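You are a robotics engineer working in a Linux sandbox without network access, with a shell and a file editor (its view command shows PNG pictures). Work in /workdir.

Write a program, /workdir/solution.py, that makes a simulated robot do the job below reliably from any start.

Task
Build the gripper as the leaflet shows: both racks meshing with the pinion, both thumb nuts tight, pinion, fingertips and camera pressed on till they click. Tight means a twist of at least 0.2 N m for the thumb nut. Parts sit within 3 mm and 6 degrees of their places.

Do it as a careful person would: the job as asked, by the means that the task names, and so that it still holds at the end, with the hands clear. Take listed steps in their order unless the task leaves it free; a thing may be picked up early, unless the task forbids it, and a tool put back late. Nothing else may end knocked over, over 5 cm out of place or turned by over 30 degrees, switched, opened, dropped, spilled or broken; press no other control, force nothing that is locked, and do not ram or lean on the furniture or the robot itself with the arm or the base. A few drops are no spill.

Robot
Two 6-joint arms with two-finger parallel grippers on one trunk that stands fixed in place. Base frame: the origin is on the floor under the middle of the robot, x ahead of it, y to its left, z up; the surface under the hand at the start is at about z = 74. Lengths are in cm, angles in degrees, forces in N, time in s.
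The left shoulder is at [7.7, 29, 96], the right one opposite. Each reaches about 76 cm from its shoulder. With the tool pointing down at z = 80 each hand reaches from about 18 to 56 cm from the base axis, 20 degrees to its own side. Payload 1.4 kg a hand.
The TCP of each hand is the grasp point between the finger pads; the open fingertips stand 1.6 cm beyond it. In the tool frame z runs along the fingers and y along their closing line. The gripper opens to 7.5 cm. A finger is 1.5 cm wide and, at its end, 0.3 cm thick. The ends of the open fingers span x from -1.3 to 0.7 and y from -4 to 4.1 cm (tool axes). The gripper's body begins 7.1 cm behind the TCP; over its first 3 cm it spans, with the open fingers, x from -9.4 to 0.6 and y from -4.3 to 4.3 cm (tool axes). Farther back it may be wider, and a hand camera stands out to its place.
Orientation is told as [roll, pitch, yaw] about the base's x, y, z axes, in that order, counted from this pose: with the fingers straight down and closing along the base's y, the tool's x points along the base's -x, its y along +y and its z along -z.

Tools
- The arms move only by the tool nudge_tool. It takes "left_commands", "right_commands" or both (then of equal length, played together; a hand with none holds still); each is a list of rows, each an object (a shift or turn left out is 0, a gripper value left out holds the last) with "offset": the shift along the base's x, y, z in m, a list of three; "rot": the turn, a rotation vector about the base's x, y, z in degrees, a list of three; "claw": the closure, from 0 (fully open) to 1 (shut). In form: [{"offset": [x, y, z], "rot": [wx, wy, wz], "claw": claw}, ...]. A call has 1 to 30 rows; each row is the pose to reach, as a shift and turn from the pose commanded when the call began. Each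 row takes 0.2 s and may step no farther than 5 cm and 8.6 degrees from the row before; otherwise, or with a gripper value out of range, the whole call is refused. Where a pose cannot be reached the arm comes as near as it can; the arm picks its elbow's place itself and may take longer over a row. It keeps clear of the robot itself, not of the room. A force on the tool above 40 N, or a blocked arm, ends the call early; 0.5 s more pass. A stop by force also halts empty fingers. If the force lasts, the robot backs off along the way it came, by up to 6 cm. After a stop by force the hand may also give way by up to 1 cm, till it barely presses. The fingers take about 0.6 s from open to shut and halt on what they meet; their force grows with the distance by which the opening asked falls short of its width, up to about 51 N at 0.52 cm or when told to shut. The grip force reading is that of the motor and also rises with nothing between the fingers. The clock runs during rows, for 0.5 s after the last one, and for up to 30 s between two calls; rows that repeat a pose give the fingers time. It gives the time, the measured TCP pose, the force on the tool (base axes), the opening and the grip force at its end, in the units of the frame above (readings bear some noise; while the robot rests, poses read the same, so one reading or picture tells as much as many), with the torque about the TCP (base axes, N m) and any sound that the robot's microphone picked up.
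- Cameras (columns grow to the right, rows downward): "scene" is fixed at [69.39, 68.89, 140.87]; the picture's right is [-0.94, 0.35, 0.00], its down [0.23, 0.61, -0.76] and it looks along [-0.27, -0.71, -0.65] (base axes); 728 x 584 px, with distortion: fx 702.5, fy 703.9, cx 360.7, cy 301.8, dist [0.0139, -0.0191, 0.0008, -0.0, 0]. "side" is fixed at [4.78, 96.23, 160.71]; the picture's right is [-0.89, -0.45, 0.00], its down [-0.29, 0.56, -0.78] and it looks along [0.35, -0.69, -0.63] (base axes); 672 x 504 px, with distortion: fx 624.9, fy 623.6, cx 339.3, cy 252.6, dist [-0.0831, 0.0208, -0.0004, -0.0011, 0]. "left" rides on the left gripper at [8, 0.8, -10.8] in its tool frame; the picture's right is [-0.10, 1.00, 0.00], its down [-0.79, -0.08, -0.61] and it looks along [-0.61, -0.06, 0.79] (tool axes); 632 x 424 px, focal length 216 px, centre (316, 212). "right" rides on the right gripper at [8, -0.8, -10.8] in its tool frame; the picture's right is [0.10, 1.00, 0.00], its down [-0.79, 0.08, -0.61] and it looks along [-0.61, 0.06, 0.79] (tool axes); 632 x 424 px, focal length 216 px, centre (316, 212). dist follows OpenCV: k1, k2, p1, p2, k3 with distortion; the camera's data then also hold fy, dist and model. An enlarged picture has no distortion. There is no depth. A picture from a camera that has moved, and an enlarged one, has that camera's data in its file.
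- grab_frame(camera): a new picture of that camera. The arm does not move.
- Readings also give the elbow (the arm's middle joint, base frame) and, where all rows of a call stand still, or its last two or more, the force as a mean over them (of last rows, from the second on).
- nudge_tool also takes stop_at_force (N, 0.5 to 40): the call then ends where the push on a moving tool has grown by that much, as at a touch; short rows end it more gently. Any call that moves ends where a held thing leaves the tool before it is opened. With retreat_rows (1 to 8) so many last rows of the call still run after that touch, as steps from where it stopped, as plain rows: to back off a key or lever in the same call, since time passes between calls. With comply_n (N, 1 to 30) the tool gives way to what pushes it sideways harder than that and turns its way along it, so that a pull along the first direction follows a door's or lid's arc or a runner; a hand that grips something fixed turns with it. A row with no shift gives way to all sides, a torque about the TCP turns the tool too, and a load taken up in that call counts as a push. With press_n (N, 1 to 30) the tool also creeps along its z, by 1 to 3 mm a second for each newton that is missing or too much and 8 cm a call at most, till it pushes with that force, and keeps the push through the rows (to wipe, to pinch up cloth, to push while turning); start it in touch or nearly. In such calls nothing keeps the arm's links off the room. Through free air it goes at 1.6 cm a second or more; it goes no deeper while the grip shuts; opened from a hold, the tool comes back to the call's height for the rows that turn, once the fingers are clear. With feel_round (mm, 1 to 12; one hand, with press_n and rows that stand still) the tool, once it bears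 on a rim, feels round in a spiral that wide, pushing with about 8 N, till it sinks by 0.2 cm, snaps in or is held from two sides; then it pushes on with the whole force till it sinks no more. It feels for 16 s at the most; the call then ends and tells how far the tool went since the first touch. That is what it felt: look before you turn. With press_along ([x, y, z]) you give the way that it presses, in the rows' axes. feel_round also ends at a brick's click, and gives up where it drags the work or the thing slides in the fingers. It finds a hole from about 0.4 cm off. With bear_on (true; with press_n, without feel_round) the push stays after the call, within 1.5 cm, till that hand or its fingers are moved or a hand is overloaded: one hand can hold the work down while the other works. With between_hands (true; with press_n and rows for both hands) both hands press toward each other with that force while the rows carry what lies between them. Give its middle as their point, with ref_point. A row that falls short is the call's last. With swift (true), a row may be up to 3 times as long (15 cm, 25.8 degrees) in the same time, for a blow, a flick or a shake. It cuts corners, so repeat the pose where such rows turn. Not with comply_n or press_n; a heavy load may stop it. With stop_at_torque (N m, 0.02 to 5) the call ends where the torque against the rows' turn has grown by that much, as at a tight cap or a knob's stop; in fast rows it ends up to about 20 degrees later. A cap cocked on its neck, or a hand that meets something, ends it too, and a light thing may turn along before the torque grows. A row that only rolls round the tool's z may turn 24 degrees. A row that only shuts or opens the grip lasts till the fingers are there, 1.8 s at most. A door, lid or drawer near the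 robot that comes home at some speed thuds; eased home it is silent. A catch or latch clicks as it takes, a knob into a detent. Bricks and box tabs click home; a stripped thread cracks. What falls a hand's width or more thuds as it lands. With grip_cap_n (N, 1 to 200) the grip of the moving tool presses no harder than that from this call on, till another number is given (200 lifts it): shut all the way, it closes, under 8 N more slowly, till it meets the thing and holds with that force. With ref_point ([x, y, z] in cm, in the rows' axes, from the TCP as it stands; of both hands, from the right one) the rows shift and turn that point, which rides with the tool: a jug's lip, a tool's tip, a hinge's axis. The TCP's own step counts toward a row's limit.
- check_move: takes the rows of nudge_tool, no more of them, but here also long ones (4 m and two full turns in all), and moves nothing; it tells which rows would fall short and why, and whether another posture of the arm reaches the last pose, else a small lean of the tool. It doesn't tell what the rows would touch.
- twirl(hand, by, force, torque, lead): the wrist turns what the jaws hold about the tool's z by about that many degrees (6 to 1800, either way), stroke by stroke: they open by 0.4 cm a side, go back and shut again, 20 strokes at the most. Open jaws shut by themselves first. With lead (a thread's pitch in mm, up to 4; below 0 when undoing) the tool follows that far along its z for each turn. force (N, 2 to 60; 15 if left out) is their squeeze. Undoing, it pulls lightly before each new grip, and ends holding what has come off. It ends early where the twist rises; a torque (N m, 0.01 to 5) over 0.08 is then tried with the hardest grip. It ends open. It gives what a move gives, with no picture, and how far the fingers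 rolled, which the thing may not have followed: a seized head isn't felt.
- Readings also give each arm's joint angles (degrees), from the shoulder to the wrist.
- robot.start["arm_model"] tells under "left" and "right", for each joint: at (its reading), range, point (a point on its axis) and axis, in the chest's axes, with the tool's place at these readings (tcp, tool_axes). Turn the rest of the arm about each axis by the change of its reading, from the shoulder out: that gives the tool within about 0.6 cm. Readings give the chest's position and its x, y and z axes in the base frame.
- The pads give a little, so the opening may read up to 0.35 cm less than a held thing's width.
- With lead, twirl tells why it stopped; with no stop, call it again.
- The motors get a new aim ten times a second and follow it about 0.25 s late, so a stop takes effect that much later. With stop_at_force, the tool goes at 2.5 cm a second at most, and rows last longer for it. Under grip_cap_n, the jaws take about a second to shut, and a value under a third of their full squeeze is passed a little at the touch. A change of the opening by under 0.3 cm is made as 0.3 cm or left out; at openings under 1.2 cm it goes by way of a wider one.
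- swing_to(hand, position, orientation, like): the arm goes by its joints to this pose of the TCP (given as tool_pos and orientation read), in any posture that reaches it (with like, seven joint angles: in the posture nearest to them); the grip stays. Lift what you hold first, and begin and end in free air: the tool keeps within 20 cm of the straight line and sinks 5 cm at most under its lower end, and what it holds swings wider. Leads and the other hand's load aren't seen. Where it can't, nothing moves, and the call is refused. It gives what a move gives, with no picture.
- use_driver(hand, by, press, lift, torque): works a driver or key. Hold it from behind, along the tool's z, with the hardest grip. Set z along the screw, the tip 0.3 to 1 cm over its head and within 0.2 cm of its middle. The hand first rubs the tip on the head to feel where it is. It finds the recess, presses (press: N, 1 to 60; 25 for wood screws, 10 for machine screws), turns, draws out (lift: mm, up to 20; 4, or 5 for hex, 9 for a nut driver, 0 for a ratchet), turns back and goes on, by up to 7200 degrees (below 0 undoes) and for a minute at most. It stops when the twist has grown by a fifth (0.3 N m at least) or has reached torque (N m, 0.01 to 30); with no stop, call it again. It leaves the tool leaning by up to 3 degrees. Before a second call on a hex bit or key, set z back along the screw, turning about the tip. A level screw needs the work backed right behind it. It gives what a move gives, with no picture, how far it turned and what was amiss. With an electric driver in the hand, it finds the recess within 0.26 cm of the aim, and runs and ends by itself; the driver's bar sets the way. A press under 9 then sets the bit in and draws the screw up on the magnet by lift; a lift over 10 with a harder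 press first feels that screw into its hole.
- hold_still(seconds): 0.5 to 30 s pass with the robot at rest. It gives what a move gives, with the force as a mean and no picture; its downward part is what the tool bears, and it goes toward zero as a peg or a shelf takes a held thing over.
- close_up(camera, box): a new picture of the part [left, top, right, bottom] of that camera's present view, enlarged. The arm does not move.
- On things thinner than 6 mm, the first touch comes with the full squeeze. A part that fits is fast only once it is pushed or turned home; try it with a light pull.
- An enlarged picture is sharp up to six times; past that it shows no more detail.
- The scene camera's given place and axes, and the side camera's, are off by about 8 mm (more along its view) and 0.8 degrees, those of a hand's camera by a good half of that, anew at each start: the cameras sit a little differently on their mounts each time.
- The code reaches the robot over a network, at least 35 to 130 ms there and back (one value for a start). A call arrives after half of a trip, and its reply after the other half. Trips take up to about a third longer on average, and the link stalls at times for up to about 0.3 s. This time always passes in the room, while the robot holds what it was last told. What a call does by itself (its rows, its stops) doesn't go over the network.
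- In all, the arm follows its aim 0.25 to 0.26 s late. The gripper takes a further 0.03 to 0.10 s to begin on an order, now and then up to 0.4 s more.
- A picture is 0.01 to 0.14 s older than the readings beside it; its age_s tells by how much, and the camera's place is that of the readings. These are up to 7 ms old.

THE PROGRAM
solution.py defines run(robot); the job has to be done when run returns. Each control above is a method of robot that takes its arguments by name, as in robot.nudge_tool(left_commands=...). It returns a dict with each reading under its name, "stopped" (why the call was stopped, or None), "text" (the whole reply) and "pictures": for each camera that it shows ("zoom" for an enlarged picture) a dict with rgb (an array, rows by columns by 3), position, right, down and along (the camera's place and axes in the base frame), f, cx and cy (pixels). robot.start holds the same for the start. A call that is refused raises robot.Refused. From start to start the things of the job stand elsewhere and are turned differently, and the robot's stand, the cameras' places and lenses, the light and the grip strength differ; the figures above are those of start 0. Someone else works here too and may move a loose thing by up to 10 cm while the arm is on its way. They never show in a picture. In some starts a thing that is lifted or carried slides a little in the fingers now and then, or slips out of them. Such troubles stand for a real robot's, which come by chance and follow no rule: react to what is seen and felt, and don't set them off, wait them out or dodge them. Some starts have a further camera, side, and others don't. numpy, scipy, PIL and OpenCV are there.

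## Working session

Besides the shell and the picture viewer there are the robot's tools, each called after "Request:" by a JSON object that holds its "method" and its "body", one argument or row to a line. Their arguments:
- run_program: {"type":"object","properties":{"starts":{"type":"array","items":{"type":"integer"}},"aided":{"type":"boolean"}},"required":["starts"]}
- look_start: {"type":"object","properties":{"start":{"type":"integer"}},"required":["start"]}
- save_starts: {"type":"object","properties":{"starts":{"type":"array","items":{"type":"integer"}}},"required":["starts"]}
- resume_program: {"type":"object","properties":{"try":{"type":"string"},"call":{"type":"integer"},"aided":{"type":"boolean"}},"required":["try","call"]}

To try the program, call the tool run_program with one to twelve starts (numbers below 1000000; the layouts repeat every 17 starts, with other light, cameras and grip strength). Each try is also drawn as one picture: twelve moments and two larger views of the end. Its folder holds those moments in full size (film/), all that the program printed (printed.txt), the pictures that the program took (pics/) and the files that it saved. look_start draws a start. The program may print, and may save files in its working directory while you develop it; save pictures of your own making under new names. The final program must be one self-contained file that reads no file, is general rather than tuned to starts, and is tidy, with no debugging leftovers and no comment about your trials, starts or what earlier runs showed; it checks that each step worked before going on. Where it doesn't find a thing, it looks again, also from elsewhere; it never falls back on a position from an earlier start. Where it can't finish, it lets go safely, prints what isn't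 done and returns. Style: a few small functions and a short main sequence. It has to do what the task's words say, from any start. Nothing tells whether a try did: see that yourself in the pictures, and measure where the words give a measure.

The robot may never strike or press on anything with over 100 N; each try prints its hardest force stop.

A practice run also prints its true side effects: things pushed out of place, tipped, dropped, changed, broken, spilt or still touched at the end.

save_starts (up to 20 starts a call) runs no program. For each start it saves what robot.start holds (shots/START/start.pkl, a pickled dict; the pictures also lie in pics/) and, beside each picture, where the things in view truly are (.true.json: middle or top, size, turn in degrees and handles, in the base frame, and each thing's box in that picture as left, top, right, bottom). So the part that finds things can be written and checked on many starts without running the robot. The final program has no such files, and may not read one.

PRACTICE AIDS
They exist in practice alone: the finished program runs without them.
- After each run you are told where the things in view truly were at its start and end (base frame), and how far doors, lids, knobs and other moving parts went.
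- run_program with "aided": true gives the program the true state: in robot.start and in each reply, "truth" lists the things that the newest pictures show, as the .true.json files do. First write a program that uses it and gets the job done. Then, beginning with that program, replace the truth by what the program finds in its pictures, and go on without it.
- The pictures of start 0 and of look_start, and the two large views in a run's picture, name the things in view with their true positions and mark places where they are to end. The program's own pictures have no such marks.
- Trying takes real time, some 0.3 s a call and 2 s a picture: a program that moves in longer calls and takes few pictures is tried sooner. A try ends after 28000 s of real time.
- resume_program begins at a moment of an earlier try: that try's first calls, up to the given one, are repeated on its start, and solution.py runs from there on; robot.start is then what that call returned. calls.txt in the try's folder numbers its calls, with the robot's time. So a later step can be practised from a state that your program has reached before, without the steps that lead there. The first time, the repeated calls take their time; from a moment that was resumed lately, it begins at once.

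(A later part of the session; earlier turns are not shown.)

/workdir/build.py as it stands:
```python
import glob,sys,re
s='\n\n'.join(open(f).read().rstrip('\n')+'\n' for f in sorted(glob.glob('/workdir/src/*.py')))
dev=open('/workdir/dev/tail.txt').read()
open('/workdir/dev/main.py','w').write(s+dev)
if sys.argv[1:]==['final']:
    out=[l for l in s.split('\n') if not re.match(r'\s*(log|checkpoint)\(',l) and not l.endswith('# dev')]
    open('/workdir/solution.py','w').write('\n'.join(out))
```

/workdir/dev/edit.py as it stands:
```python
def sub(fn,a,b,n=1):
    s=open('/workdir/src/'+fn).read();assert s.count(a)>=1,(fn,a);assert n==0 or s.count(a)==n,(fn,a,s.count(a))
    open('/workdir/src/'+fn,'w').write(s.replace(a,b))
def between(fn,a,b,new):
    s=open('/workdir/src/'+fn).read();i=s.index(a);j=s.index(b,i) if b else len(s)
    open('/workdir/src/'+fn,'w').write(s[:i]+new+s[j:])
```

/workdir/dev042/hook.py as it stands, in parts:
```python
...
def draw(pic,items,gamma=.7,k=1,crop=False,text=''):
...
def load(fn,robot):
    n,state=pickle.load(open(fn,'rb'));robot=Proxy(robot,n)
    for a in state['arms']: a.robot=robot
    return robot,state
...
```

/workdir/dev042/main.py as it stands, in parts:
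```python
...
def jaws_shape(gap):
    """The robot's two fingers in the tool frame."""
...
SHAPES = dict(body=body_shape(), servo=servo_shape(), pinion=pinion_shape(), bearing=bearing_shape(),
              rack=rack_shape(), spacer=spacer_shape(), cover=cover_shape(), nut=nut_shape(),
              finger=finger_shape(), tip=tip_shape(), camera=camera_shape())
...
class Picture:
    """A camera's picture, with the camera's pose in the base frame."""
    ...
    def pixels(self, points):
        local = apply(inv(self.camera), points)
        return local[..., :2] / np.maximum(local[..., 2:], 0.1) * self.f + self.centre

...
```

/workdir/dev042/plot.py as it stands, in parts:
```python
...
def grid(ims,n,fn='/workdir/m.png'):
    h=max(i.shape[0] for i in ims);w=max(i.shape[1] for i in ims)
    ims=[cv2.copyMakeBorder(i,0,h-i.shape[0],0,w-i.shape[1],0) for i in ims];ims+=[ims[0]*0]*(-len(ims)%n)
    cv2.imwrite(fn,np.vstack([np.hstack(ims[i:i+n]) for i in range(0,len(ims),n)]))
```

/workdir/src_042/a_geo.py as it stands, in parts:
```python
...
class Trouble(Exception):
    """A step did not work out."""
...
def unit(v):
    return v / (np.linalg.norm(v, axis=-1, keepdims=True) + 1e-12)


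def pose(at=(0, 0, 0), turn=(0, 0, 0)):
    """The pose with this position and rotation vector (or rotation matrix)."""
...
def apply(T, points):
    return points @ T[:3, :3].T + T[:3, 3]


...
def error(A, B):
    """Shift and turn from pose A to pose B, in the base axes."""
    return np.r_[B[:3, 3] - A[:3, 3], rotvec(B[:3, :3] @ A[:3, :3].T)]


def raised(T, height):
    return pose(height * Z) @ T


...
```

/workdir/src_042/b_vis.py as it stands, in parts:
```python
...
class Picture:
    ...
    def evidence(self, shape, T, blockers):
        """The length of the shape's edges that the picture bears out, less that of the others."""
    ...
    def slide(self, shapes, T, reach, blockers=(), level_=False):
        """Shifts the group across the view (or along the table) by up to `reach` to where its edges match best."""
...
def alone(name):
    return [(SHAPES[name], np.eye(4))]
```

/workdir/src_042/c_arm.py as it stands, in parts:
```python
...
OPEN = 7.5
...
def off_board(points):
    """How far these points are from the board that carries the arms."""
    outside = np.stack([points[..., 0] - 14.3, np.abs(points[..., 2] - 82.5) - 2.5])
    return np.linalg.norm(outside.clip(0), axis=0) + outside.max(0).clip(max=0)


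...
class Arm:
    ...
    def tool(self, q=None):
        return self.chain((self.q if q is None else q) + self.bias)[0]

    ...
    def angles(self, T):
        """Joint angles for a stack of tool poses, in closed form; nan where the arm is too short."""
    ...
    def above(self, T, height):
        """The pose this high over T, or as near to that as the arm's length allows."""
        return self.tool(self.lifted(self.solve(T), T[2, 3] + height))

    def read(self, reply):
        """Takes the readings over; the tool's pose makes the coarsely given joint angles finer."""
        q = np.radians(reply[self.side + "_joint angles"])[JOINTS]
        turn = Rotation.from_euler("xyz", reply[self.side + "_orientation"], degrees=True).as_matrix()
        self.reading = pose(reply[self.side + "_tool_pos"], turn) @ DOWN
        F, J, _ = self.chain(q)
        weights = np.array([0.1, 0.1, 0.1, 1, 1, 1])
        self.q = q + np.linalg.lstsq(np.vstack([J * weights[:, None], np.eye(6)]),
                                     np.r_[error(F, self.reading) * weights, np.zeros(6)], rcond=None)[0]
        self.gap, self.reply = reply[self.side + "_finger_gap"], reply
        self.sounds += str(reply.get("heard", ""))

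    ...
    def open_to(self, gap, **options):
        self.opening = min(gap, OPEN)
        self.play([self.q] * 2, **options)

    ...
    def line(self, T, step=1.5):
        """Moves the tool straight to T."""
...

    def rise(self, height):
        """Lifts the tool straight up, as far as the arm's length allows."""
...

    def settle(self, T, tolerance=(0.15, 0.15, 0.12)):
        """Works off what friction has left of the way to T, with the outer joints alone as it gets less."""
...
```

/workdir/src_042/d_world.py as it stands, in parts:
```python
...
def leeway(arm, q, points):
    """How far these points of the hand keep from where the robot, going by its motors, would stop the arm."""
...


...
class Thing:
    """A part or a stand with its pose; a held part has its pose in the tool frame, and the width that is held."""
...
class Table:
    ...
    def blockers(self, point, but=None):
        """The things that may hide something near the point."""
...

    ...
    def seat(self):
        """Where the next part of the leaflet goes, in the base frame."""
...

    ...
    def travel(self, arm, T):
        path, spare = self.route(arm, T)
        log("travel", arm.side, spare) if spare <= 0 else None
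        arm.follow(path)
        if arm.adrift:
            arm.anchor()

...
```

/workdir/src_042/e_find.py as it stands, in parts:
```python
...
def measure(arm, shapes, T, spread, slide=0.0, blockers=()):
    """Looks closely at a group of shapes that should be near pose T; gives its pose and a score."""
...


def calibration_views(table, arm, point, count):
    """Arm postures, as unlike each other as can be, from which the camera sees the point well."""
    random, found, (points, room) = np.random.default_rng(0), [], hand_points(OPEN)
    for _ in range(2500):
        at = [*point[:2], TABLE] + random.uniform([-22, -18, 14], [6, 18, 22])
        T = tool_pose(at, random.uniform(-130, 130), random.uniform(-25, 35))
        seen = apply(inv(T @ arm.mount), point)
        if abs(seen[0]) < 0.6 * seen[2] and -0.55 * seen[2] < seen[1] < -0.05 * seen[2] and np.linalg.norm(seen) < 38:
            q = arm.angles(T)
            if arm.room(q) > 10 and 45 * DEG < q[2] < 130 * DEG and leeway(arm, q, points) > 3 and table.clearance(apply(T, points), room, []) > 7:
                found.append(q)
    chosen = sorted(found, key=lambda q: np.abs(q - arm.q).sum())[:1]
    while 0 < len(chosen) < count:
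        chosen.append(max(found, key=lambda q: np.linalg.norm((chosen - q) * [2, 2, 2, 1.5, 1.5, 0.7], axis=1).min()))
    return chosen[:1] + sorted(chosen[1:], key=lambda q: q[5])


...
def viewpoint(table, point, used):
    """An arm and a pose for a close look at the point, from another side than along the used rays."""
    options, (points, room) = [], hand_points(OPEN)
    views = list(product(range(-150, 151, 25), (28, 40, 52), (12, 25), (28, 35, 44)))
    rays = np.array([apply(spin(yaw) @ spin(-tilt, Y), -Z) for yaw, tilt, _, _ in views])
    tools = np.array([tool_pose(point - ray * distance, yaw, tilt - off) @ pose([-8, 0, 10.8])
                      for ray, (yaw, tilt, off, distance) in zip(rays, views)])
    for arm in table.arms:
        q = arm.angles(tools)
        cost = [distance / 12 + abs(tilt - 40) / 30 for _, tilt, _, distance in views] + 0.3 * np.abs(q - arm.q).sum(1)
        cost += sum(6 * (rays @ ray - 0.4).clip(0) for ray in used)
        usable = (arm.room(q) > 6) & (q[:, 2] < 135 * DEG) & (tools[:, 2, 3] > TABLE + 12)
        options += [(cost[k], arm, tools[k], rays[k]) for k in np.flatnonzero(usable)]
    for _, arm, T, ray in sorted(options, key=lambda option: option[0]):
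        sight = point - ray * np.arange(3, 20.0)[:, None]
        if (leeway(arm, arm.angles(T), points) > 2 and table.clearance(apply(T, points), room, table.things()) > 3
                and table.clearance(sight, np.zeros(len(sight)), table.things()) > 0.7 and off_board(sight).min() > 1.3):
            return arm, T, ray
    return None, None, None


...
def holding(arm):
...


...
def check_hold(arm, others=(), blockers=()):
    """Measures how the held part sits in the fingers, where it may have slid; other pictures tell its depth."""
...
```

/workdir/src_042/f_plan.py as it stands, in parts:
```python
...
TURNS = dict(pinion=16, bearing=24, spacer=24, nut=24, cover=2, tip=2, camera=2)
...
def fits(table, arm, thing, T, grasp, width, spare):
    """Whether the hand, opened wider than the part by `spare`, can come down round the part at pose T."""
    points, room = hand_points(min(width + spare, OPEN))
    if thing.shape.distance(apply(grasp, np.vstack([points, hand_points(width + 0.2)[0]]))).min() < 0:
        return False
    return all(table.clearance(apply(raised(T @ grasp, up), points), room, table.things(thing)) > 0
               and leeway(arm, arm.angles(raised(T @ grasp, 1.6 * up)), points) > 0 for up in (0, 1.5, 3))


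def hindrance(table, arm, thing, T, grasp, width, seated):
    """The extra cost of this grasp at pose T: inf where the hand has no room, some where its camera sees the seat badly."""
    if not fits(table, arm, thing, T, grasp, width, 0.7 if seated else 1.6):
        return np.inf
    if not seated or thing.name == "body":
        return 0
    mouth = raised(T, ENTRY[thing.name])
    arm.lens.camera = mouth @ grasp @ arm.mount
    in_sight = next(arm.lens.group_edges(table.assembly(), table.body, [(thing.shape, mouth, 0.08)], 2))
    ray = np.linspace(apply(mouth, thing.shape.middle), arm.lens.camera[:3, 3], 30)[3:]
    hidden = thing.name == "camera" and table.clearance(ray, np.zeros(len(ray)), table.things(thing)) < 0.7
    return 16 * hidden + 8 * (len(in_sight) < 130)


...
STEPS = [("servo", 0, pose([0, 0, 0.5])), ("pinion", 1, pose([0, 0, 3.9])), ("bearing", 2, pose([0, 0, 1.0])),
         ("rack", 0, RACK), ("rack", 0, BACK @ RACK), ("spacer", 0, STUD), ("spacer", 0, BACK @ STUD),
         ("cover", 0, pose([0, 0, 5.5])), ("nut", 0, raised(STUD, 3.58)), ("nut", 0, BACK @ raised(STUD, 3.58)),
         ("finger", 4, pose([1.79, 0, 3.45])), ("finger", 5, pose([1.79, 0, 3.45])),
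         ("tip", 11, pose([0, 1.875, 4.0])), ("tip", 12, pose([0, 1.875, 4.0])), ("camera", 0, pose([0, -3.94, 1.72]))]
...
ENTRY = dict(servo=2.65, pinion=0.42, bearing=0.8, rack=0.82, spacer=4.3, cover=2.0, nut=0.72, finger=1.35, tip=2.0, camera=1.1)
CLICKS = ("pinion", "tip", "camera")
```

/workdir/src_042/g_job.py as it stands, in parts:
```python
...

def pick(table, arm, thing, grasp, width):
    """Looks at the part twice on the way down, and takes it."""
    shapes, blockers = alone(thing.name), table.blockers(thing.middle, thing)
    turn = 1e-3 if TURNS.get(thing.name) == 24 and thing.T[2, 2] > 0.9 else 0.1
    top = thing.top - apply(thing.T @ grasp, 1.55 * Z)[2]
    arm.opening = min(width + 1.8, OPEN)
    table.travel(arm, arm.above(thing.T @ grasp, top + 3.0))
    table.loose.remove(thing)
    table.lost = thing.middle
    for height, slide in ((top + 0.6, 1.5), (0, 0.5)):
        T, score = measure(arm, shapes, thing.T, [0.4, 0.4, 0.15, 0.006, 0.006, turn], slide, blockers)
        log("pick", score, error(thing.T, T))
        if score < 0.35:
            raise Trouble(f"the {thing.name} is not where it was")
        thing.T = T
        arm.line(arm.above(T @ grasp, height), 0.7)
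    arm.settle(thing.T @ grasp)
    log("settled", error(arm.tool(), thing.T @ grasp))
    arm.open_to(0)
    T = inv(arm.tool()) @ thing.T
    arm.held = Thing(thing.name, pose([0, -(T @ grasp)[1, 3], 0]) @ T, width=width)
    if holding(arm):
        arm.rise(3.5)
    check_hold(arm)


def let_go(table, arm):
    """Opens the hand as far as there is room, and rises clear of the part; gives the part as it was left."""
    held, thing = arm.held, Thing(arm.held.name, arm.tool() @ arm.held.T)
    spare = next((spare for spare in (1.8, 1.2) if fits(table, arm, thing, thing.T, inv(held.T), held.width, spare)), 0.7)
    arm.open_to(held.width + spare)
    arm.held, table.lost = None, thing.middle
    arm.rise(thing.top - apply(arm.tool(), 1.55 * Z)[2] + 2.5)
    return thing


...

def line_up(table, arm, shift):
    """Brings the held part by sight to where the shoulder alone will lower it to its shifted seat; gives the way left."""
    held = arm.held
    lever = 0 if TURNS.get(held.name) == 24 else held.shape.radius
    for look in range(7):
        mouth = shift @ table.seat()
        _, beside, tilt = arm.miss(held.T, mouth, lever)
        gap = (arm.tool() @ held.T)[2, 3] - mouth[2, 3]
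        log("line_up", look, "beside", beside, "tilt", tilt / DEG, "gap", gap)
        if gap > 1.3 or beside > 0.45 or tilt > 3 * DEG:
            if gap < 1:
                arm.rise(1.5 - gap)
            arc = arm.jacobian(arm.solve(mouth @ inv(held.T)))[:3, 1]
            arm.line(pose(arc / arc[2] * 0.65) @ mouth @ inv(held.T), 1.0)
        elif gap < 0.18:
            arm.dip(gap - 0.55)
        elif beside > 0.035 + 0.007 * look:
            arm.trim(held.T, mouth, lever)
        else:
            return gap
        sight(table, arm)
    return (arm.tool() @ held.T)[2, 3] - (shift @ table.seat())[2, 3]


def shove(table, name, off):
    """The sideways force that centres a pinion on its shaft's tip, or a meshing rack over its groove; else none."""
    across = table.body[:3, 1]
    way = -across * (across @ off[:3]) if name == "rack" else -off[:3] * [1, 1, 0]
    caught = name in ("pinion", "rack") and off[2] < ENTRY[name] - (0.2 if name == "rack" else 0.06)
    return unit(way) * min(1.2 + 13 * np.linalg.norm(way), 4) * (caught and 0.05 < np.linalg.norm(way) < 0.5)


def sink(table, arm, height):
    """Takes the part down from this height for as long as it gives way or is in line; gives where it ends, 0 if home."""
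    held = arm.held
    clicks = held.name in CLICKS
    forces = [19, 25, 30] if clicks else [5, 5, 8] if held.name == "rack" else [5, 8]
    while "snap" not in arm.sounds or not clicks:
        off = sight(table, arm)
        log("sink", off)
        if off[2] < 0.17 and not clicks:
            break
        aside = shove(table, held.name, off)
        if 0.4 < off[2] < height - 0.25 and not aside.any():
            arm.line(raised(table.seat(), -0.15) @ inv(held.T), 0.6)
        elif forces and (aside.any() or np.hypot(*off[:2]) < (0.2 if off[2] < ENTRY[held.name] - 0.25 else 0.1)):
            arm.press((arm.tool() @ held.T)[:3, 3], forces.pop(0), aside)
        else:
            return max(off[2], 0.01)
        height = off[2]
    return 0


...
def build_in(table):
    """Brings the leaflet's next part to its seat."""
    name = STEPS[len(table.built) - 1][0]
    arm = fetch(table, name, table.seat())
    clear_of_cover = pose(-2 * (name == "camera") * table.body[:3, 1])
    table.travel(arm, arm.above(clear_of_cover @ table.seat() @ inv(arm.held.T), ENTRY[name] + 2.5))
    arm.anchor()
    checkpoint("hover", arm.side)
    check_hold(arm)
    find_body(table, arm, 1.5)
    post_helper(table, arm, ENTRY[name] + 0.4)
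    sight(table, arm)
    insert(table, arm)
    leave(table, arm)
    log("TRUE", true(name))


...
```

```bash
cd /workdir/dev && cat > e10.py <<'E'
from edit import *
# board hides things
sub('c_arm.py','''    def read(self, reply):
''','''    def lookout(self, T, point):
        """How far outward the tool has to go from T for its camera to see the point past the robot's board."""
        ray = (T @ self.mount)[:3, 3] - point
        share = np.clip((85 - point[2]) / max(ray[2], 1), 0.1, 1)
        return max(17.8 - point[0] - share * ray[0], 0) / share

    def read(self, reply):
''')
sub('e_find.py','off_board(sight).min() > 1.3','off_board(sight).min() > 2.8')
sub('f_plan.py','''               and leeway(arm, arm.angles(raised(T @ grasp, 1.6 * up)), points) > 0 for up in (0, 1.5, 3))''',
'''               and leeway(arm, arm.angles(raised(T @ grasp, 1.6 * up)), points) > -0.6 * up for up in (0, 1.5, 3))''')
sub('f_plan.py','''where the hand has no room, some where its camera sees the seat badly."""''','''where the hand has no room, some where its camera sees badly."""''')
sub('f_plan.py','''    if not seated or thing.name == "body":
        return 0
''','''    if not seated or thing.name == "body":
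        return arm.lookout(T @ grasp, apply(T, thing.shape.middle))
''')
sub('f_plan.py','''CLICKS = ("pinion", "tip", "camera")''','''CLICKS = ("pinion", "tip", "camera")
# How far outside of its seat a part comes down, to pass the pinion or the cover.
DETOUR = dict(rack=0.6, camera=2.0)
# How far above its seat a part is caught by its chamfer or its teeth, so that a sideways shove centres it.
CAUGHT = dict(pinion=0.36, rack=0.62, camera=1.0)''')
between('g_job.py','def pick(','def let_go','''def pick(table, arm, thing, grasp, width):
    """Looks at the part on the way down, and takes it."""
    top = thing.top - apply(thing.T @ grasp, 1.55 * Z)[2]
    hover = arm.above(thing.T @ grasp, top + 3.0)
    outward = arm.lookout(hover, thing.middle)
    arm.opening = min(width + 1.8, OPEN)
    table.travel(arm, pose(outward * X) @ hover)
    table.loose.remove(thing)
    table.lost = thing.middle
    locate(table, arm, thing, 1.5)
    if outward > 1:
        table.travel(arm, arm.above(thing.T @ grasp, top + 2.5))
    arm.line(arm.above(thing.T @ grasp, top + 0.6), 0.7)
    if not arm.lookout(arm.tool(), thing.middle):
        locate(table, arm, thing, 0.5)
    arm.line(thing.T @ grasp, 0.7)
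    arm.settle(thing.T @ grasp)
    log("settled", error(arm.tool(), thing.T @ grasp))
    arm.open_to(0)
    T = inv(arm.tool()) @ thing.T
    arm.held = Thing(thing.name, pose([0, -(T @ grasp)[1, 3], 0]) @ T, width=width)
    if holding(arm):
        arm.rise(3.5)
        if outward := arm.lookout(arm.tool(), apply(arm.tool(), arm.held.middle)):
            table.travel(arm, pose(outward * X) @ arm.tool())
    check_hold(arm)


''')
sub('e_find.py','''def calibration_views(''','''def locate(table, arm, thing, slide):
    """Measures where a loose part lies, within `slide` of where it is thought to be."""
    turn = 1e-3 if TURNS.get(thing.name) == 24 and thing.T[2, 2] > 0.9 else 0.1
    T, score = measure(arm, alone(thing.name), thing.T, [0.4, 0.4, 0.15, 0.006, 0.006, turn], slide, table.blockers(thing.middle))
    log("pick", score, error(thing.T, T))
    if score < 0.35:
        raise Trouble(f"the {thing.name} is not where it was")
    thing.T = T


def calibration_views(''')
# detours
sub('g_job.py','''            arm.line(pose(arc / arc[2] * 0.65) @ mouth @ inv(held.T), 1.0)
''','''            goal = pose(arc / arc[2] * 0.65) @ mouth @ inv(held.T)
            if held.name in DETOUR and gap > 1.3:
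                for height in (gap - 0.3, 0)[look == 0:]:
                    arm.line(raised(detour(table) @ goal, height), 1.0)
            arm.line(goal, 1.0)
''')
sub('g_job.py','''def line_up(''','''def detour(table):
    """The shift from over the next part's seat to where it passes the parts that are built in."""
    return pose(-DETOUR.get(STEPS[len(table.built) - 1][0], 0) * table.seat()[:3, 1])


def line_up(''')
sub('g_job.py','''    clear_of_cover = pose(-2 * (name == "camera") * table.body[:3, 1])
    table.travel(arm, arm.above(clear_of_cover @ table.seat()''','''    table.travel(arm, arm.above(detour(table) @ table.seat()''')
between('g_job.py','def shove(','def sink','''def shove(table, name, off):
    """The sideways force that centres a part which is caught at the mouth of its seat; else none."""
    across = table.body[:3, 1]
    way = -across * (across @ off[:3]) if name == "rack" else -off[:3] * [1, 1, 0]
    caught = name in CAUGHT and off[2] < CAUGHT[name] and 0.05 < np.linalg.norm(way) < 0.5
    return unit(way) * min(1.2 + 13 * np.linalg.norm(way), 4) * caught


''')
sub('d_world.py','''        log("travel", arm.side, spare) if spare <= 0 else None
''','''        log("travel", arm.side, spare) if spare <= 0 else None  # dev
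''')
E
python3 e10.py; cd ..; for s in 35 37 41 42 44 46 47 48 49 50 51; do python3 dev/seg.py 042_start$s 15 'line_up 0|sink|press|TROU' 14 | cut -c1-110; done; cat dev042/?.txt
```

```text
===== 042_start35 4
line_up 0 beside 2.76 tilt 5.64 gap 2.17
sink [-0.9 -1.0 7.8 -0.9 1.7 -0.1]
sink [-0.8 -1.2 7.7 -2.3 1.4 0.9]
press 19 [ 0.  0. -0.] [1.9, -1.5, 16.2] snap
===== 042_start37 6
line_up 0 beside 2.61 tilt 7.49 gap 2.16
sink [-2.8 -1.2 10.3 1.9 1.9 0.4]
line_up 0 beside 0.2 tilt 2.64 gap -0.07
sink [-1.5 0.3 8.2 2.7 1.3 -0.2]
sink [-0.4 1.3 7.0 -1.0 0.4 0.9]
press 19 [ 0. -0. -0.] [1.3, -1.0, 15.1] snap
===== 042_start41 15
line_up 0 beside 2.57 tilt 8.72 gap 2.15
sink [-1.0 -0.6 8.5 -1.0 0.4 0.4]
sink [-1.2 -0.5 10.7 -2.2 0.9 0.4]
line_up 0 beside 0.07 tilt 2.26 gap -0.03
sink [-1.1 -0.8 8.6 -1.6 -0.3 0.0]
line_up 0 beside 0.15 tilt 1.69 gap -0.24
sink [-0.9 -1.1 9.0 -2.0 -1.0 0.2]
line_up 0 beside 0.08 tilt 2.44 gap -0.2
sink [-1.4 -0.6 11.2 -2.7 0.1 0.1]
line_up 0 beside 0.14 tilt 2.69 gap 0.02
sink [-1.7 -0.8 11.9 -3.0 0.7 -0.0]
line_up 0 beside 0.17 tilt 3.05 gap 0.09
sink [-0.9 -0.8 8.3 -0.6 0.6 0.7]
sink [0.1 -0.2 7.4 -1.0 -0.7 0.5]
===== 042_start42 3
line_up 0 beside 3.68 tilt 6.9 gap 1.72
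sink [-0.4 -0.1 8.7 0.1 0.0 -0.0]
press 19 [ 0.  0. -0.] [1.2, 1.2, 19.7] snap
===== 042_start44 5
line_up 0 beside 2.81 tilt 8.19 gap 2.36
sink [-0.3 -0.0 9.2 1.3 -0.2 -0.2]
press 19 [ 0.  0. -0.] [1.8, 3.3, 14.7] 
sink [0.9 -0.2 3.7 1.0 -0.9 1.1]
press 25 [-0.  0. -0.] [0.1, 1.9, 21.2] snap
===== 042_start46 4
line_up 0 beside 4.67 tilt 7.91 gap 1.96
sink [-0.5 0.5 6.0 1.0 0.9 -0.0]
sink [0.1 0.3 1.8 0.2 0.2 -0.0]
press 19 [-0. -0. -0.] [-5.1, 0.6, 24.7] snap
===== 042_start47 22
line_up 0 beside 2.02 tilt 7.14 gap 2.35
sink [-0.3 1.6 9.5 1.1 -1.5 -0.2]
line_up 0 beside 0.12 tilt 2.09 gap -0.15
sink [-0.3 1.5 9.5 1.1 -1.3 -0.2]
line_up 0 beside 0.06 tilt 1.85 gap -0.15
sink [-0.2 1.4 9.3 1.1 -1.5 -0.2]
line_up 0 beside 0.18 tilt 2.1 gap -0.17
sink [-0.3 1.6 9.5 1.2 -1.5 -0.2]
line_up 0 beside 0.08 tilt 2.02 gap -0.15
sink [-0.5 1.9 9.6 1.4 -1.2 -0.3]
line_up 0 beside 0.17 tilt 2.0 gap -0.14
sink [-0.1 1.3 9.2 1.2 -1.3 -0.3]
line_up 0 beside 0.13 tilt 1.92 gap -0.18
sink [-0.2 1.6 9.5 1.3 -1.4 -0.4]
===== 042_start48 5
line_up 0 beside 2.49 tilt 3.68 gap 2.01
sink [-0.7 0.5 9.0 -0.2 1.0 -0.4]
press 19 [ 0. -0. -0.] [-4.1, 1.8, 17.2] 
sink [-0.3 0.7 2.0 -0.3 1.1 0.1]
press 25 [ 0. -0. -0.] [-2.5, 0.3, 24.3] snap
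===== 042_start49 10
line_up 0 beside 1.88 tilt 6.08 gap 2.59
sink [-1.6 -0.0 8.9 0.6 1.6 0.3]
line_up 0 beside 0.03 tilt 1.29 gap -0.21
sink [-1.7 -0.2 8.9 0.5 1.7 0.3]
line_up 0 beside 0.08 tilt 1.4 gap -0.21
sink [-0.9 -0.1 8.4 0.5 1.8 -0.0]
sink [0.7 0.1 6.3 0.4 0.3 -0.6]
press 19 [-0. -0. -0.] [-1.3, 2.7, 13.6] 
sink [-0.2 -0.5 2.9 0.5 1.4 -0.0]
press 25 [ 0.  0. -0.] [-0.4, 3.2, 19.3] snap
===== 042_start50 11
TROUBLE the camera is not where it was call 2384 t 2845.9
line_up 0 beside 5.02 tilt 13.3 gap 2.81
sink [0.2 0.9 8.7 1.0 2.4 -0.0]
press 19 [-0. -0. -0.] [0.3, 1.1, 19.6] 
sink [0.4 0.5 1.3 0.4 2.6 -0.2]
press 25 [-0. -0. -0.] [0.4, 0.9, 26.1] 
sink [0.3 0.1 1.1 -0.5 2.9 -0.4]
press 30 [-0. -0. -0.] [-0.1, 1.0, 28.7] 
sink [0.2 0.1 1.2 -0.5 2.8 -0.3]
sink [0.2 -0.1 1.0 0.6 -0.2 -0.2]
press 19 [-0.  0. -0.] [-1.8, 0.4, 23.0] snap
===== 042_start51 5
line_up 0 beside 4.01 tilt 11.31 gap 2.29
sink [-0.3 0.0 7.3 0.7 2.7 -0.0]
sink [-1.2 0.5 4.0 1.3 1.7 0.1]
sink [-1.5 0.4 6.6 1.7 -0.1 -0.1]
press 19 [ 0. -0. -0.] [-1.2, 0.2, 20.4] snap
042_start46 258
042_start47 213
```

```bash
cd /workdir && python3 build.py && cat > dev/seen.py <<'E'
from hook import *
from main import *
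from plot import grid
def entries(pat='042_*'): return [e for f in sorted(glob.glob(f'/workdir/data/seen_{pat}.pkl')) for e in pickle.load(open(f,'rb'))]
def pic(e):
    d=json.load(open(e['file'][:-3]+'json'));d['rgb']=cv2.imread(e['file'])[...,::-1].copy()
    p=Picture(d,e['camera']);p.blockers=[(jaws_shape(e['gap']),e['tool'],.04)];return p
def blk(e): return [(SHAPES[n],T,m) for n,T,m in e['blockers'] if n]
def tile(e,T,text='',w=280,crop=None):
    p=pic(e);im=draw(p,[(SHAPES[e['name']],T)],gamma=.5)
    uv=p.pixels(apply(e['T'],SHAPES[e['name']].vertices));c=(uv.min(0)+uv.max(0))/2;h=np.ptp(uv,axis=0).max()*.85
    im=cv2.warpAffine(im,np.array([[-1,0,c[0]+h],[0,-1,c[1]+h]])*w/2/h,(w,w),flags=cv2.INTER_AREA)
    cv2.putText(im,text,(3,14),0,.42,(255,255,255),1,cv2.LINE_AA);return im
E
sleep 420; cat dev042/?.txt
```

```text
042_start46 258
042_start35 168
042_start36 13begin_1476.pkl Trouble('there is no way to bring the tip to its seat')
042_start36 165
042_start37 191
042_start41 196
042_start42 187
042_start47 213
042_start44 181
042_start48 244
042_start49 199
042_start50 365
042_start51 188
```

```bash
cd /workdir/dev && cat > t_s1.py <<'E'
from seen import *
E=entries();print(len(E))
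import collections
for kind in('pick','hold'):
    for n in SHAPES:
        s=np.array([e['out'][1] for e in E if e['kind']==kind and e['name']==n and not e.get('others')])
        if len(s): print(kind,n,len(s),np.percentile(s,[0,5,25,50,90]).round(2))
bad=[e for e in E if e['name']=='tip' and '36' not in e['run'] and not e.get('others') and (e['out'][1]<.55 or np.linalg.norm(error(e['T'],e['out'][0])[:3])>.7 or e.get('first',1)<.5)]
print(len(bad))
grid([tile(e,e['out'][0],'%s %d %s %.2f %.2f d%.0f'%(e['run'][-2:],e['call'],e['kind'],e.get('first',0),e['out'][1],10*np.linalg.norm(error(e['T'],e['out'][0])[:3])),240) for e in bad[:42]],7)
E
python3 t_s1.py
```

```text
2555
pick servo 42 [0.43 0.53 0.58 0.62 0.67]
pick pinion 26 [0.65 0.66 0.68 0.71 0.8 ]
pick bearing 28 [0.57 0.61 0.65 0.68 0.77]
pick rack 66 [0.44 0.63 0.69 0.73 0.78]
pick spacer 59 [0.08 0.58 0.64 0.68 0.74]
pick cover 25 [0.2  0.64 0.82 0.84 0.86]
pick nut 56 [0.45 0.53 0.56 0.59 0.68]
pick finger 66 [0.53 0.62 0.66 0.71 0.77]
pick tip 131 [0.   0.21 0.63 0.68 0.75]
pick camera 53 [0.3  0.43 0.51 0.54 0.68]
hold servo 40 [0.53 0.54 0.59 0.61 0.7 ]
hold pinion 26 [0.59 0.6  0.65 0.67 0.72]
hold bearing 28 [0.52 0.53 0.57 0.6  0.63]
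hold rack 69 [0.55 0.58 0.65 0.7  0.79]
hold spacer 58 [0.57 0.72 0.77 0.81 0.84]
hold cover 24 [0.73 0.75 0.75 0.79 0.82]
hold nut 56 [0.32 0.56 0.6  0.65 0.69]
hold finger 66 [0.56 0.57 0.67 0.71 0.77]
hold tip 121 [0.48 0.51 0.57 0.62 0.68]
hold camera 59 [0.48 0.53 0.58 0.61 0.77]
53
```

View /workdir/m.png

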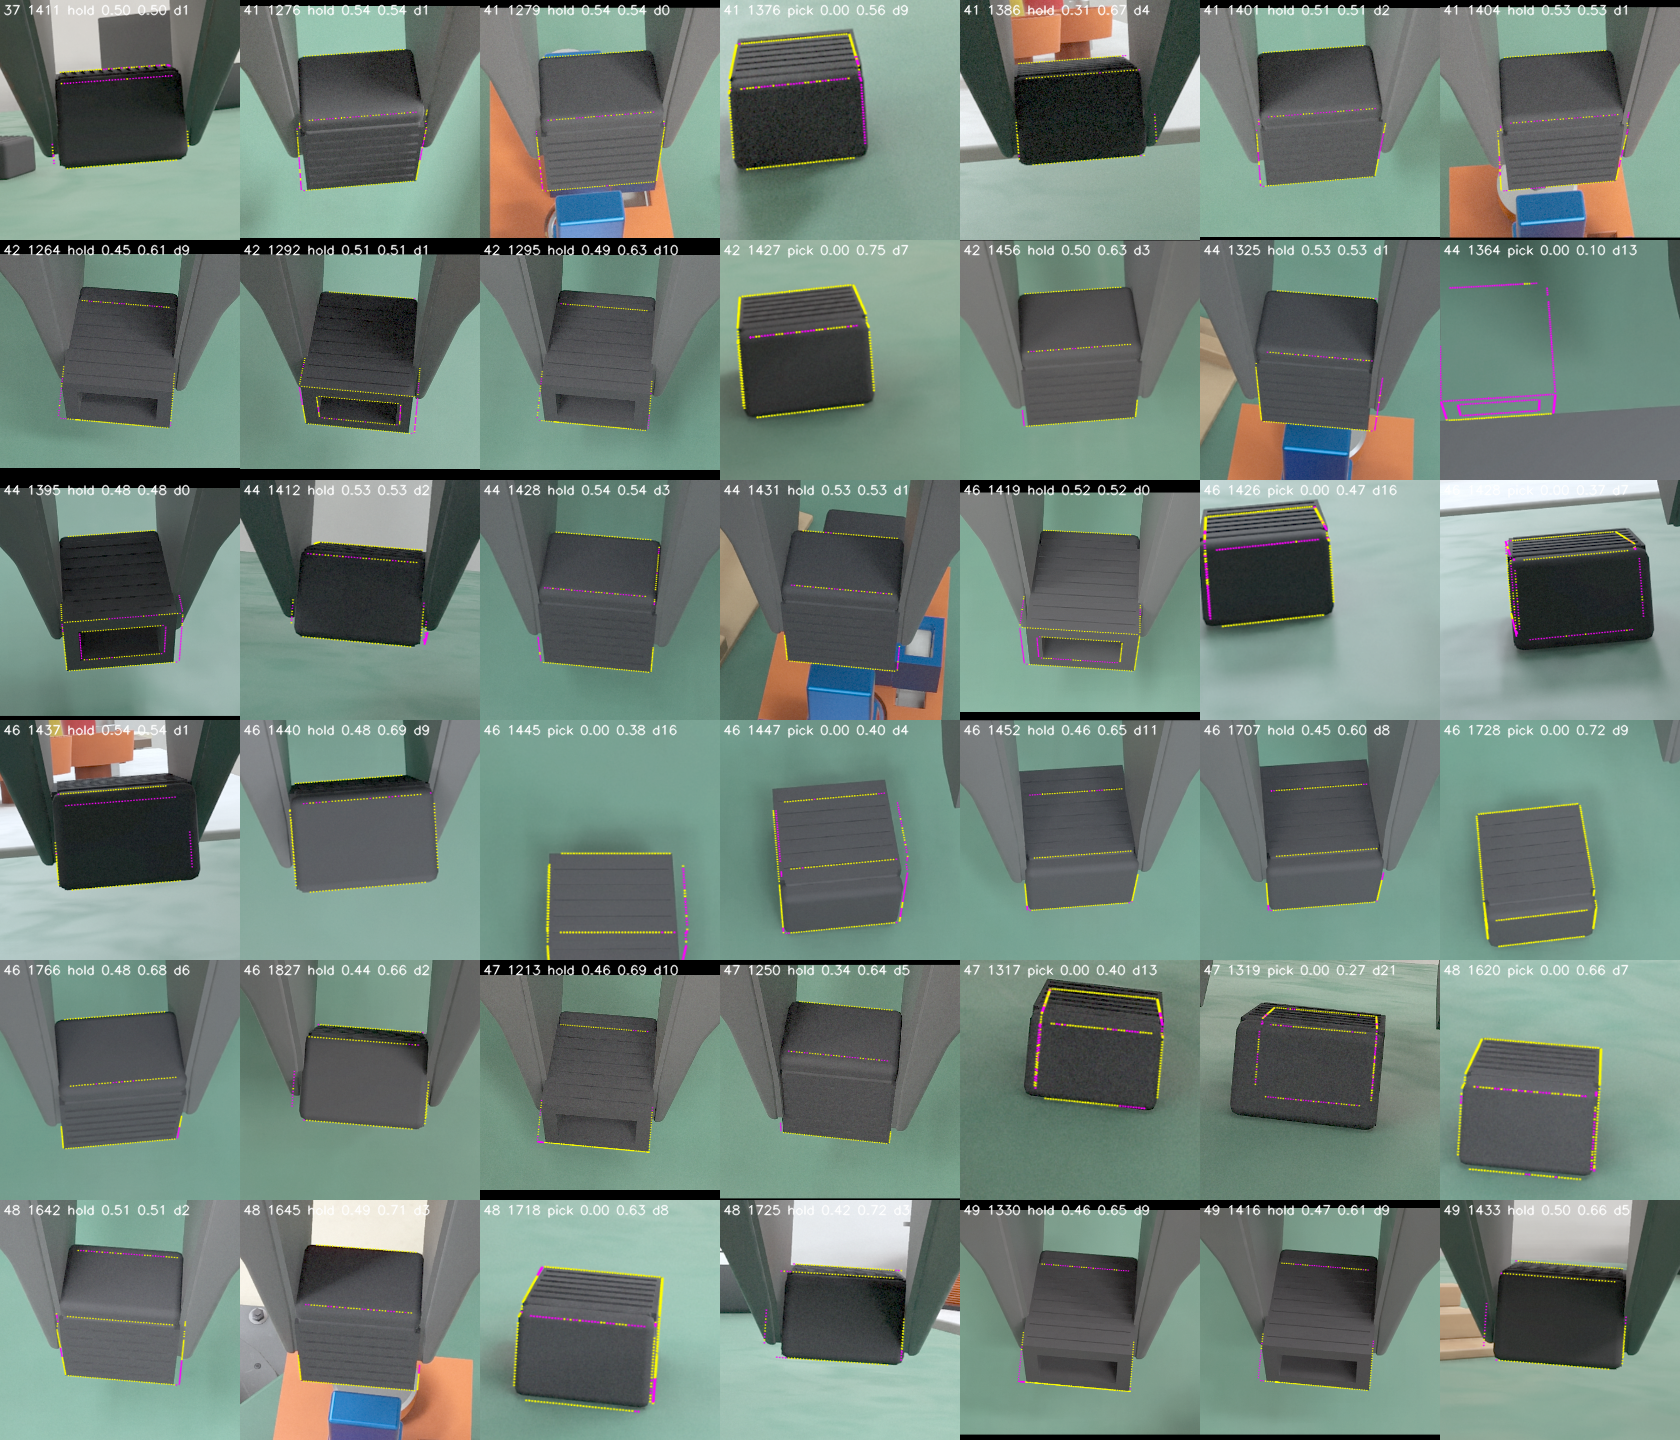

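```bash
cd /workdir/dev && cat > t_s2.py <<'E'
from seen import *
E=[e for e in entries() if e['kind']=='pick' and not ('36' in e['run'] and e['name']=='tip')]
if sys.argv[1:]: E=[e for e in E if e['name'] in sys.argv[1:]]
R=[];t0=time.process_time()
for e in E:
    p=pic(e);b=blk(e);sh=alone(e['name']);T=e['T'];S=SHAPES[e['name']]
    ray=unit(apply(T,S.middle)-p.camera[:3,3])
    starts=[p.slide(sh,T,e['slide'],b,True)[0]]+[p.slide(sh,pose(ray*d)@T,e['slide'],b)[0] for d in (0,-.7,.7)]
    c=[fit([p],sh,s,e['spread'],12,b,axes=np.eye(4)) for s in starts]
    R.append([(T,s,p.evidence(S,T,b)) for T,s in c])
pickle.dump((E,R),open('/tmp/s2.pkl','wb'));print(time.process_time()-t0,len(E))
for e,r in zip(E,R):
    k=max(range(4),key=lambda k:r[k][2])
    d=error(r[0][0],r[k][0])[:3]*10
    if np.linalg.norm(d)>2 or r[k][1]<.5: print(e['run'][-2:],e['call'],e['name'],k,d.round(0),'prior',(error(e['T'],r[k][0])[:3]*10).round(0),' '.join('%.2f/%.1f'%x[1:] for x in r),'z%.2f'%(apply(r[k][0],SHAPES[e['name']].vertices)[:,2].min()-74))
E
python3 t_s2.py tip camera
```

```text
15.823056732000001 178
35 1440 camera 1 [ 0.  2. -0.] prior [-0. -1. -2.] 0.38/1.5 0.41/2.2 0.38/1.5 0.40/2.2 z-0.27
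41 1376 tip 3 [-1.  3.  2.] prior [7. 1. 5.] 0.56/3.0 0.76/4.6 0.76/4.6 0.77/4.6 z0.50
42 1579 camera 0 [0. 0. 0.] prior [ 2. -0. -4.] 0.50/3.6 0.49/3.5 0.49/3.6 0.50/3.6 z-0.41
42 1595 camera 1 [-1. -2.  2.] prior [7. 1. 7.] 0.52/3.8 0.61/5.2 0.54/3.9 0.56/4.4 z0.71
44 1364 tip 0 [0. 0. 0.] prior [ 4. 13. -0.] 0.10/-1.7 0.10/-1.7 0.10/-1.7 0.10/-1.8 z-0.00
44 1510 camera 2 [ 0. -0.  0.] prior [-2.  0.  2.] 0.48/2.8 0.48/2.9 0.48/2.9 0.48/2.9 z0.19
46 1426 tip 3 [-0.  8.  3.] prior [ 9. -5.  6.] 0.47/2.4 0.72/3.8 0.75/4.3 0.75/4.3 z0.62
46 1428 tip 1 [-1. 13.  2.] prior [-4.  7.  3.] 0.37/1.6 0.73/3.9 0.72/3.9 0.58/2.4 z0.61
46 1445 tip 0 [0. 0. 0.] prior [ -7. -15.   1.] 0.38/1.4 0.33/0.7 0.29/0.2 0.31/0.6 z0.07
46 1447 tip 0 [0. 0. 0.] prior [-2. -3. -2.] 0.40/1.6 0.39/1.3 0.34/0.9 0.28/0.2 z-0.14
46 1939 camera 1 [ 0. -3.  2.] prior [12.  4.  6.] 0.41/2.3 0.53/3.8 0.47/2.7 0.55/3.8 z0.57
47 1317 tip 2 [ -6. -11.   5.] prior [2. 0. 6.] 0.40/2.1 0.76/4.4 0.74/4.4 0.76/4.4 z0.62
47 1319 tip 2 [-15. -29.   4.] prior [ -7. -10.   5.] 0.27/0.4 0.53/2.4 0.72/4.0 0.55/2.5 z0.63
48 1718 tip 1 [ 2. -1. -1.] prior [-4.  4. -1.] 0.63/3.9 0.63/4.1 0.64/4.1 0.63/4.1 z-0.14
48 1802 camera 2 [-0. -0.  0.] prior [-1. -1. -1.] 0.47/3.3 0.45/2.8 0.48/3.5 0.41/2.9 z-0.15
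48 1804 camera 3 [ 0.  3. -0.] prior [-0.  2. -0.] 0.44/2.2 0.52/3.6 0.37/1.5 0.48/4.1 z-0.18
50 2384 camera 1 [  1. -11.   3.] prior [7. 4. 5.] 0.30/0.7 0.37/1.8 0.38/1.8 0.37/1.7 z0.51
50 2399 camera 1 [ 0.  0. -0.] prior [ 0.  1. -0.] 0.50/4.0 0.50/4.0 0.48/3.7 0.45/3.2 z-0.29
50 2418 camera 3 [-0. -0.  0.] prior [5. 1. 2.] 0.45/2.8 0.45/3.0 0.42/2.6 0.46/3.0 z0.21
50 2420 camera 1 [ 0. -0. -0.] prior [-2.  1.  0.] 0.47/3.3 0.43/3.4 0.43/2.5 0.34/1.5 z0.26
```

```bash
cd /workdir && grep -n -B8 -A3 'over 40\|force on' runs/042_start41/log.txt | cut -c1-220 | head -40; python3 - <<'E'
import re
B=re.split(r'(?m)^#(?=\d+ )',open('/workdir/runs/042_start41/replies.txt').read())
for b in B[1:]:
    n=int(b.split()[0])
    if 1375<=n<=1390: print(' '.join(l.replace('left_','') for l in b.split('\n') if not re.match('right|chest|left joints|left_elbow|left_grip',l))[:420])
E
```

```text
671-pick 0.7 [0.1 0.3 -0.0 -0.0 0.2 0.1]
672-settled [0.2 1.1 -0.3 0.2 -0.1 0.1]
673-held 0 0.56 0.56 [0.2 0.4 -0.5 -0.7 -0.0 -0.6] gap -0.17
674-held 0 0.62 0.62 [0.0 0.0 -0.0 -0.1 0.0 -0.0] gap -0.17
675-put [-2.9 -1.5 -1.4 -0.1 0.4 -0.1]
676-== tip left 2 w 2.28 at [33. -6. 75.] lean 50 -40
677-pick 0.66 [2.3 0.3 1.1 0.3 0.3 -0.1]
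678-pick 0.77 [0.2 0.4 1.0 -0.8 -0.3 -0.3]
679:#1338 stopped: stopped in row 5 (left hand): the force on the tool passed its limit at 40 N (the readings are from after the stop); the commanded pose is now the measured one heard: None
680:TROUBLE the left arm was stopped: stopped in row 5 (left hand): the force on the tool passed its limit at 40 N (the readings are from after the stop); the commanded pose is now the measured one call 1339 t 1830.7
681-identify [33.4 -6.3 74.8] 3.29 [('tip', 8.0), ('tip', 5.1)]
682-== tip right 3 w 2.28 at [33. -6. 75.] lean -1 0
683-pick 0.64 [-1.8 2.6 -2.9 0.0 -0.2 0.4]
1375 nudge_tool {} rows=14 t: 1918.0 tool_pos: [31.0, -27.61, 79.88] orientation: [-5.8, -50.1, -84.1] wrist_force: [0.4, -1.4, -0.7] torque: [0.09, 0.06, -0.01] finger_gap: 4.12 joint angles: [61.7, 62.1, 0.0, 63.5, 8.2, 67.4, -15.4] stops so far: 1, the hardest at 40 N 
1376 close_up {'camera': 'left', 'box': [243, 80, 398, 184]} rows=0 4.08 times; it has an f, cx and cy of its own 
1377 nudge_tool {} rows=7 t: 1920.1 tool_pos: [32.01, -27.99, 78.01] orientation: [-5.1, -50.0, -83.0] wrist_force: [0.4, -2.0, -0.7] torque: [0.07, 0.0, -0.06] finger_gap: 4.12 joint angles: [61.3, 65.9, 0.0, 60.5, 7.2, 68.5, -14.8] stops so far: 1, the hardest at 40 N 
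1378 close_up {'camera': 'left', 'box': [265, 130, 370, 201]} rows=0 5.97 times; it has an f, cx and cy of its own 
1379 nudge_tool {} rows=6 t: 1922.0 tool_pos: [32.03, -27.8, 76.61] orientation: [-4.8, -49.2, -83.3] wrist_force: [0.9, -2.5, -0.9] torque: [0.01, 0.03, 0.05] finger_gap: 4.12 joint angles: [61.3, 67.4, 0.0, 60.2, 6.7, 68.9, -15.2] stops so far: 1, the hardest at 40 N 
1380 nudge_tool {} rows=4 t: 1923.3 tool_pos: [31.93, -27.75, 76.5] orientation: [-4.9, -49.1, -83.3] wrist_force: [2.0, -4.5, -0.2] torque: [0.08, 0.04, 0.04] finger_gap: 4.12 joint angles: [61.4, 67.4, 0.0, 60.4, 6.6, 68.9, -15.2] stops so far: 1, the hardest at 40 N 
1381 nudge_tool {} rows=4 t: 1924.7 tool_pos: [32.01, -27.7, 76.49] orientation: [-4.9, -49.1, -83.2] wrist_force: [0.0, -4.0, -0.3] torque: [0.03, 0.05, -0.01] finger_gap: 4.12 joint angles: [61.3, 67.4, 0.0, 60.4, 6.6, 68.9, -15.2] stops so far: 1, the hardest at 40 N 
1382 nudge_tool {} rows=4 t: 1926.0 tool_pos: [31.96, -27.73, 76.51] orientation: [-4.9, -49.1, -83.3] wrist_force: [2.3, -4.2, -0.2] mean force: [2.26, -4.05, -0.38] torque: [0.08, 0.04, 0.02] finger_gap: 4.12 joint angles: [61.3, 67.4, 0.0, 60.4, 6.6, 68.9, -15.2] stops so far: 1, the hardest at 40 N 
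1383 nudge_tool {} rows=4 t: 1927.4 tool_pos: [32.08, -27.68, 76.49] orientation: [-4.9, -49.1, -83.1] wrist_force: [-0.5, 0.4, 0.3] torque: [-0.06, -0.01, -0.05] finger_gap: 4.12 joint angles: [61.2, 67.4, 0.0, 60.4, 6.6, 68.9, -15.2] stops so far: 1, the hardest at 40 N 
1384 nudge_tool {} rows=2 t: 1928.3 tool_pos: [32.04, -27.72, 76.5] orientation: [-4.8, -49.1, -83.3] wrist_force: [-0.6, 0.4, 0.1] torque: [-0.02, -0.02, 0.04] finger_gap: 2.12 joint angles: [61.3, 67.4, 0.0, 60.4, 6.5, 68.9, -15.2] stops so far: 1, the hardest at 40 N 
1385 nudge_tool {} rows=6 t: 1930.1 tool_pos: [32.07, -27.73, 79.61] orientation: [-4.5, -49.6, -83.5] wrist_force: [-1.9, 0.5, -0.8] torque: [-0.07, -0.04, -0.03] finger_gap: 2.12 joint angles: [61.3, 63.6, 0.0, 60.9, 9.3, 68.9, -15.2] stops so far: 1, the hardest at 40 N 
1386 close_up {'camera': 'left', 'box': [262, 155, 367, 226]} rows=0 5.97 times; it has an f, cx and cy of its own 
1387 nudge_tool {} rows=30 t: 1937.1 tool_pos: [41.7, 24.63, 90.71] orientation: [-20.8, 26.6, 51.7] wrist_force: [8.1, 2.5, -0.7] torque: [0.08, -0.08, -0.02] finger_gap: 2.12 joint angles: [-10.3, 30.7, 0.0, 93.2, 61.5, 57.1, 44.8] stops so far: 1, the hardest at 40 N 
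1388 nudge_tool {} rows=15 t: 1940.6 tool_pos: [36.68, 31.79, 78.65] orientation: [3.3, 41.2, 95.1] wrist_force: [-2.9, -0.7, 0.0] torque: [0.02, 0.02, 0.0] finger_gap: 2.12 joint angles: [-27.9, 45.9, 0.0, 107.8, 48.7, 54.3, 58.6] stops so far: 1, the hardest at 40 N 
1389 close_up {'camera': 'left', 'box': [260, 158, 366, 229]} rows=0 5.96 times; it has an f, cx and cy of its own 
1390 nudge_tool {} rows=9 t: 1943.1 tool_pos: [36.9, 31.92, 76.45] orientation: [3.0, 42.1, 94.6] wrist_force: [-1.1, -1.3, 3.0] torque: [0.06, 0.03, -0.03] finger_gap: 2.12 joint angles: [-28.1, 50.6, 0.0, 106.0, 46.4, 53.6, 57.6] stops so far: 1, the hardest at 40 N 
```

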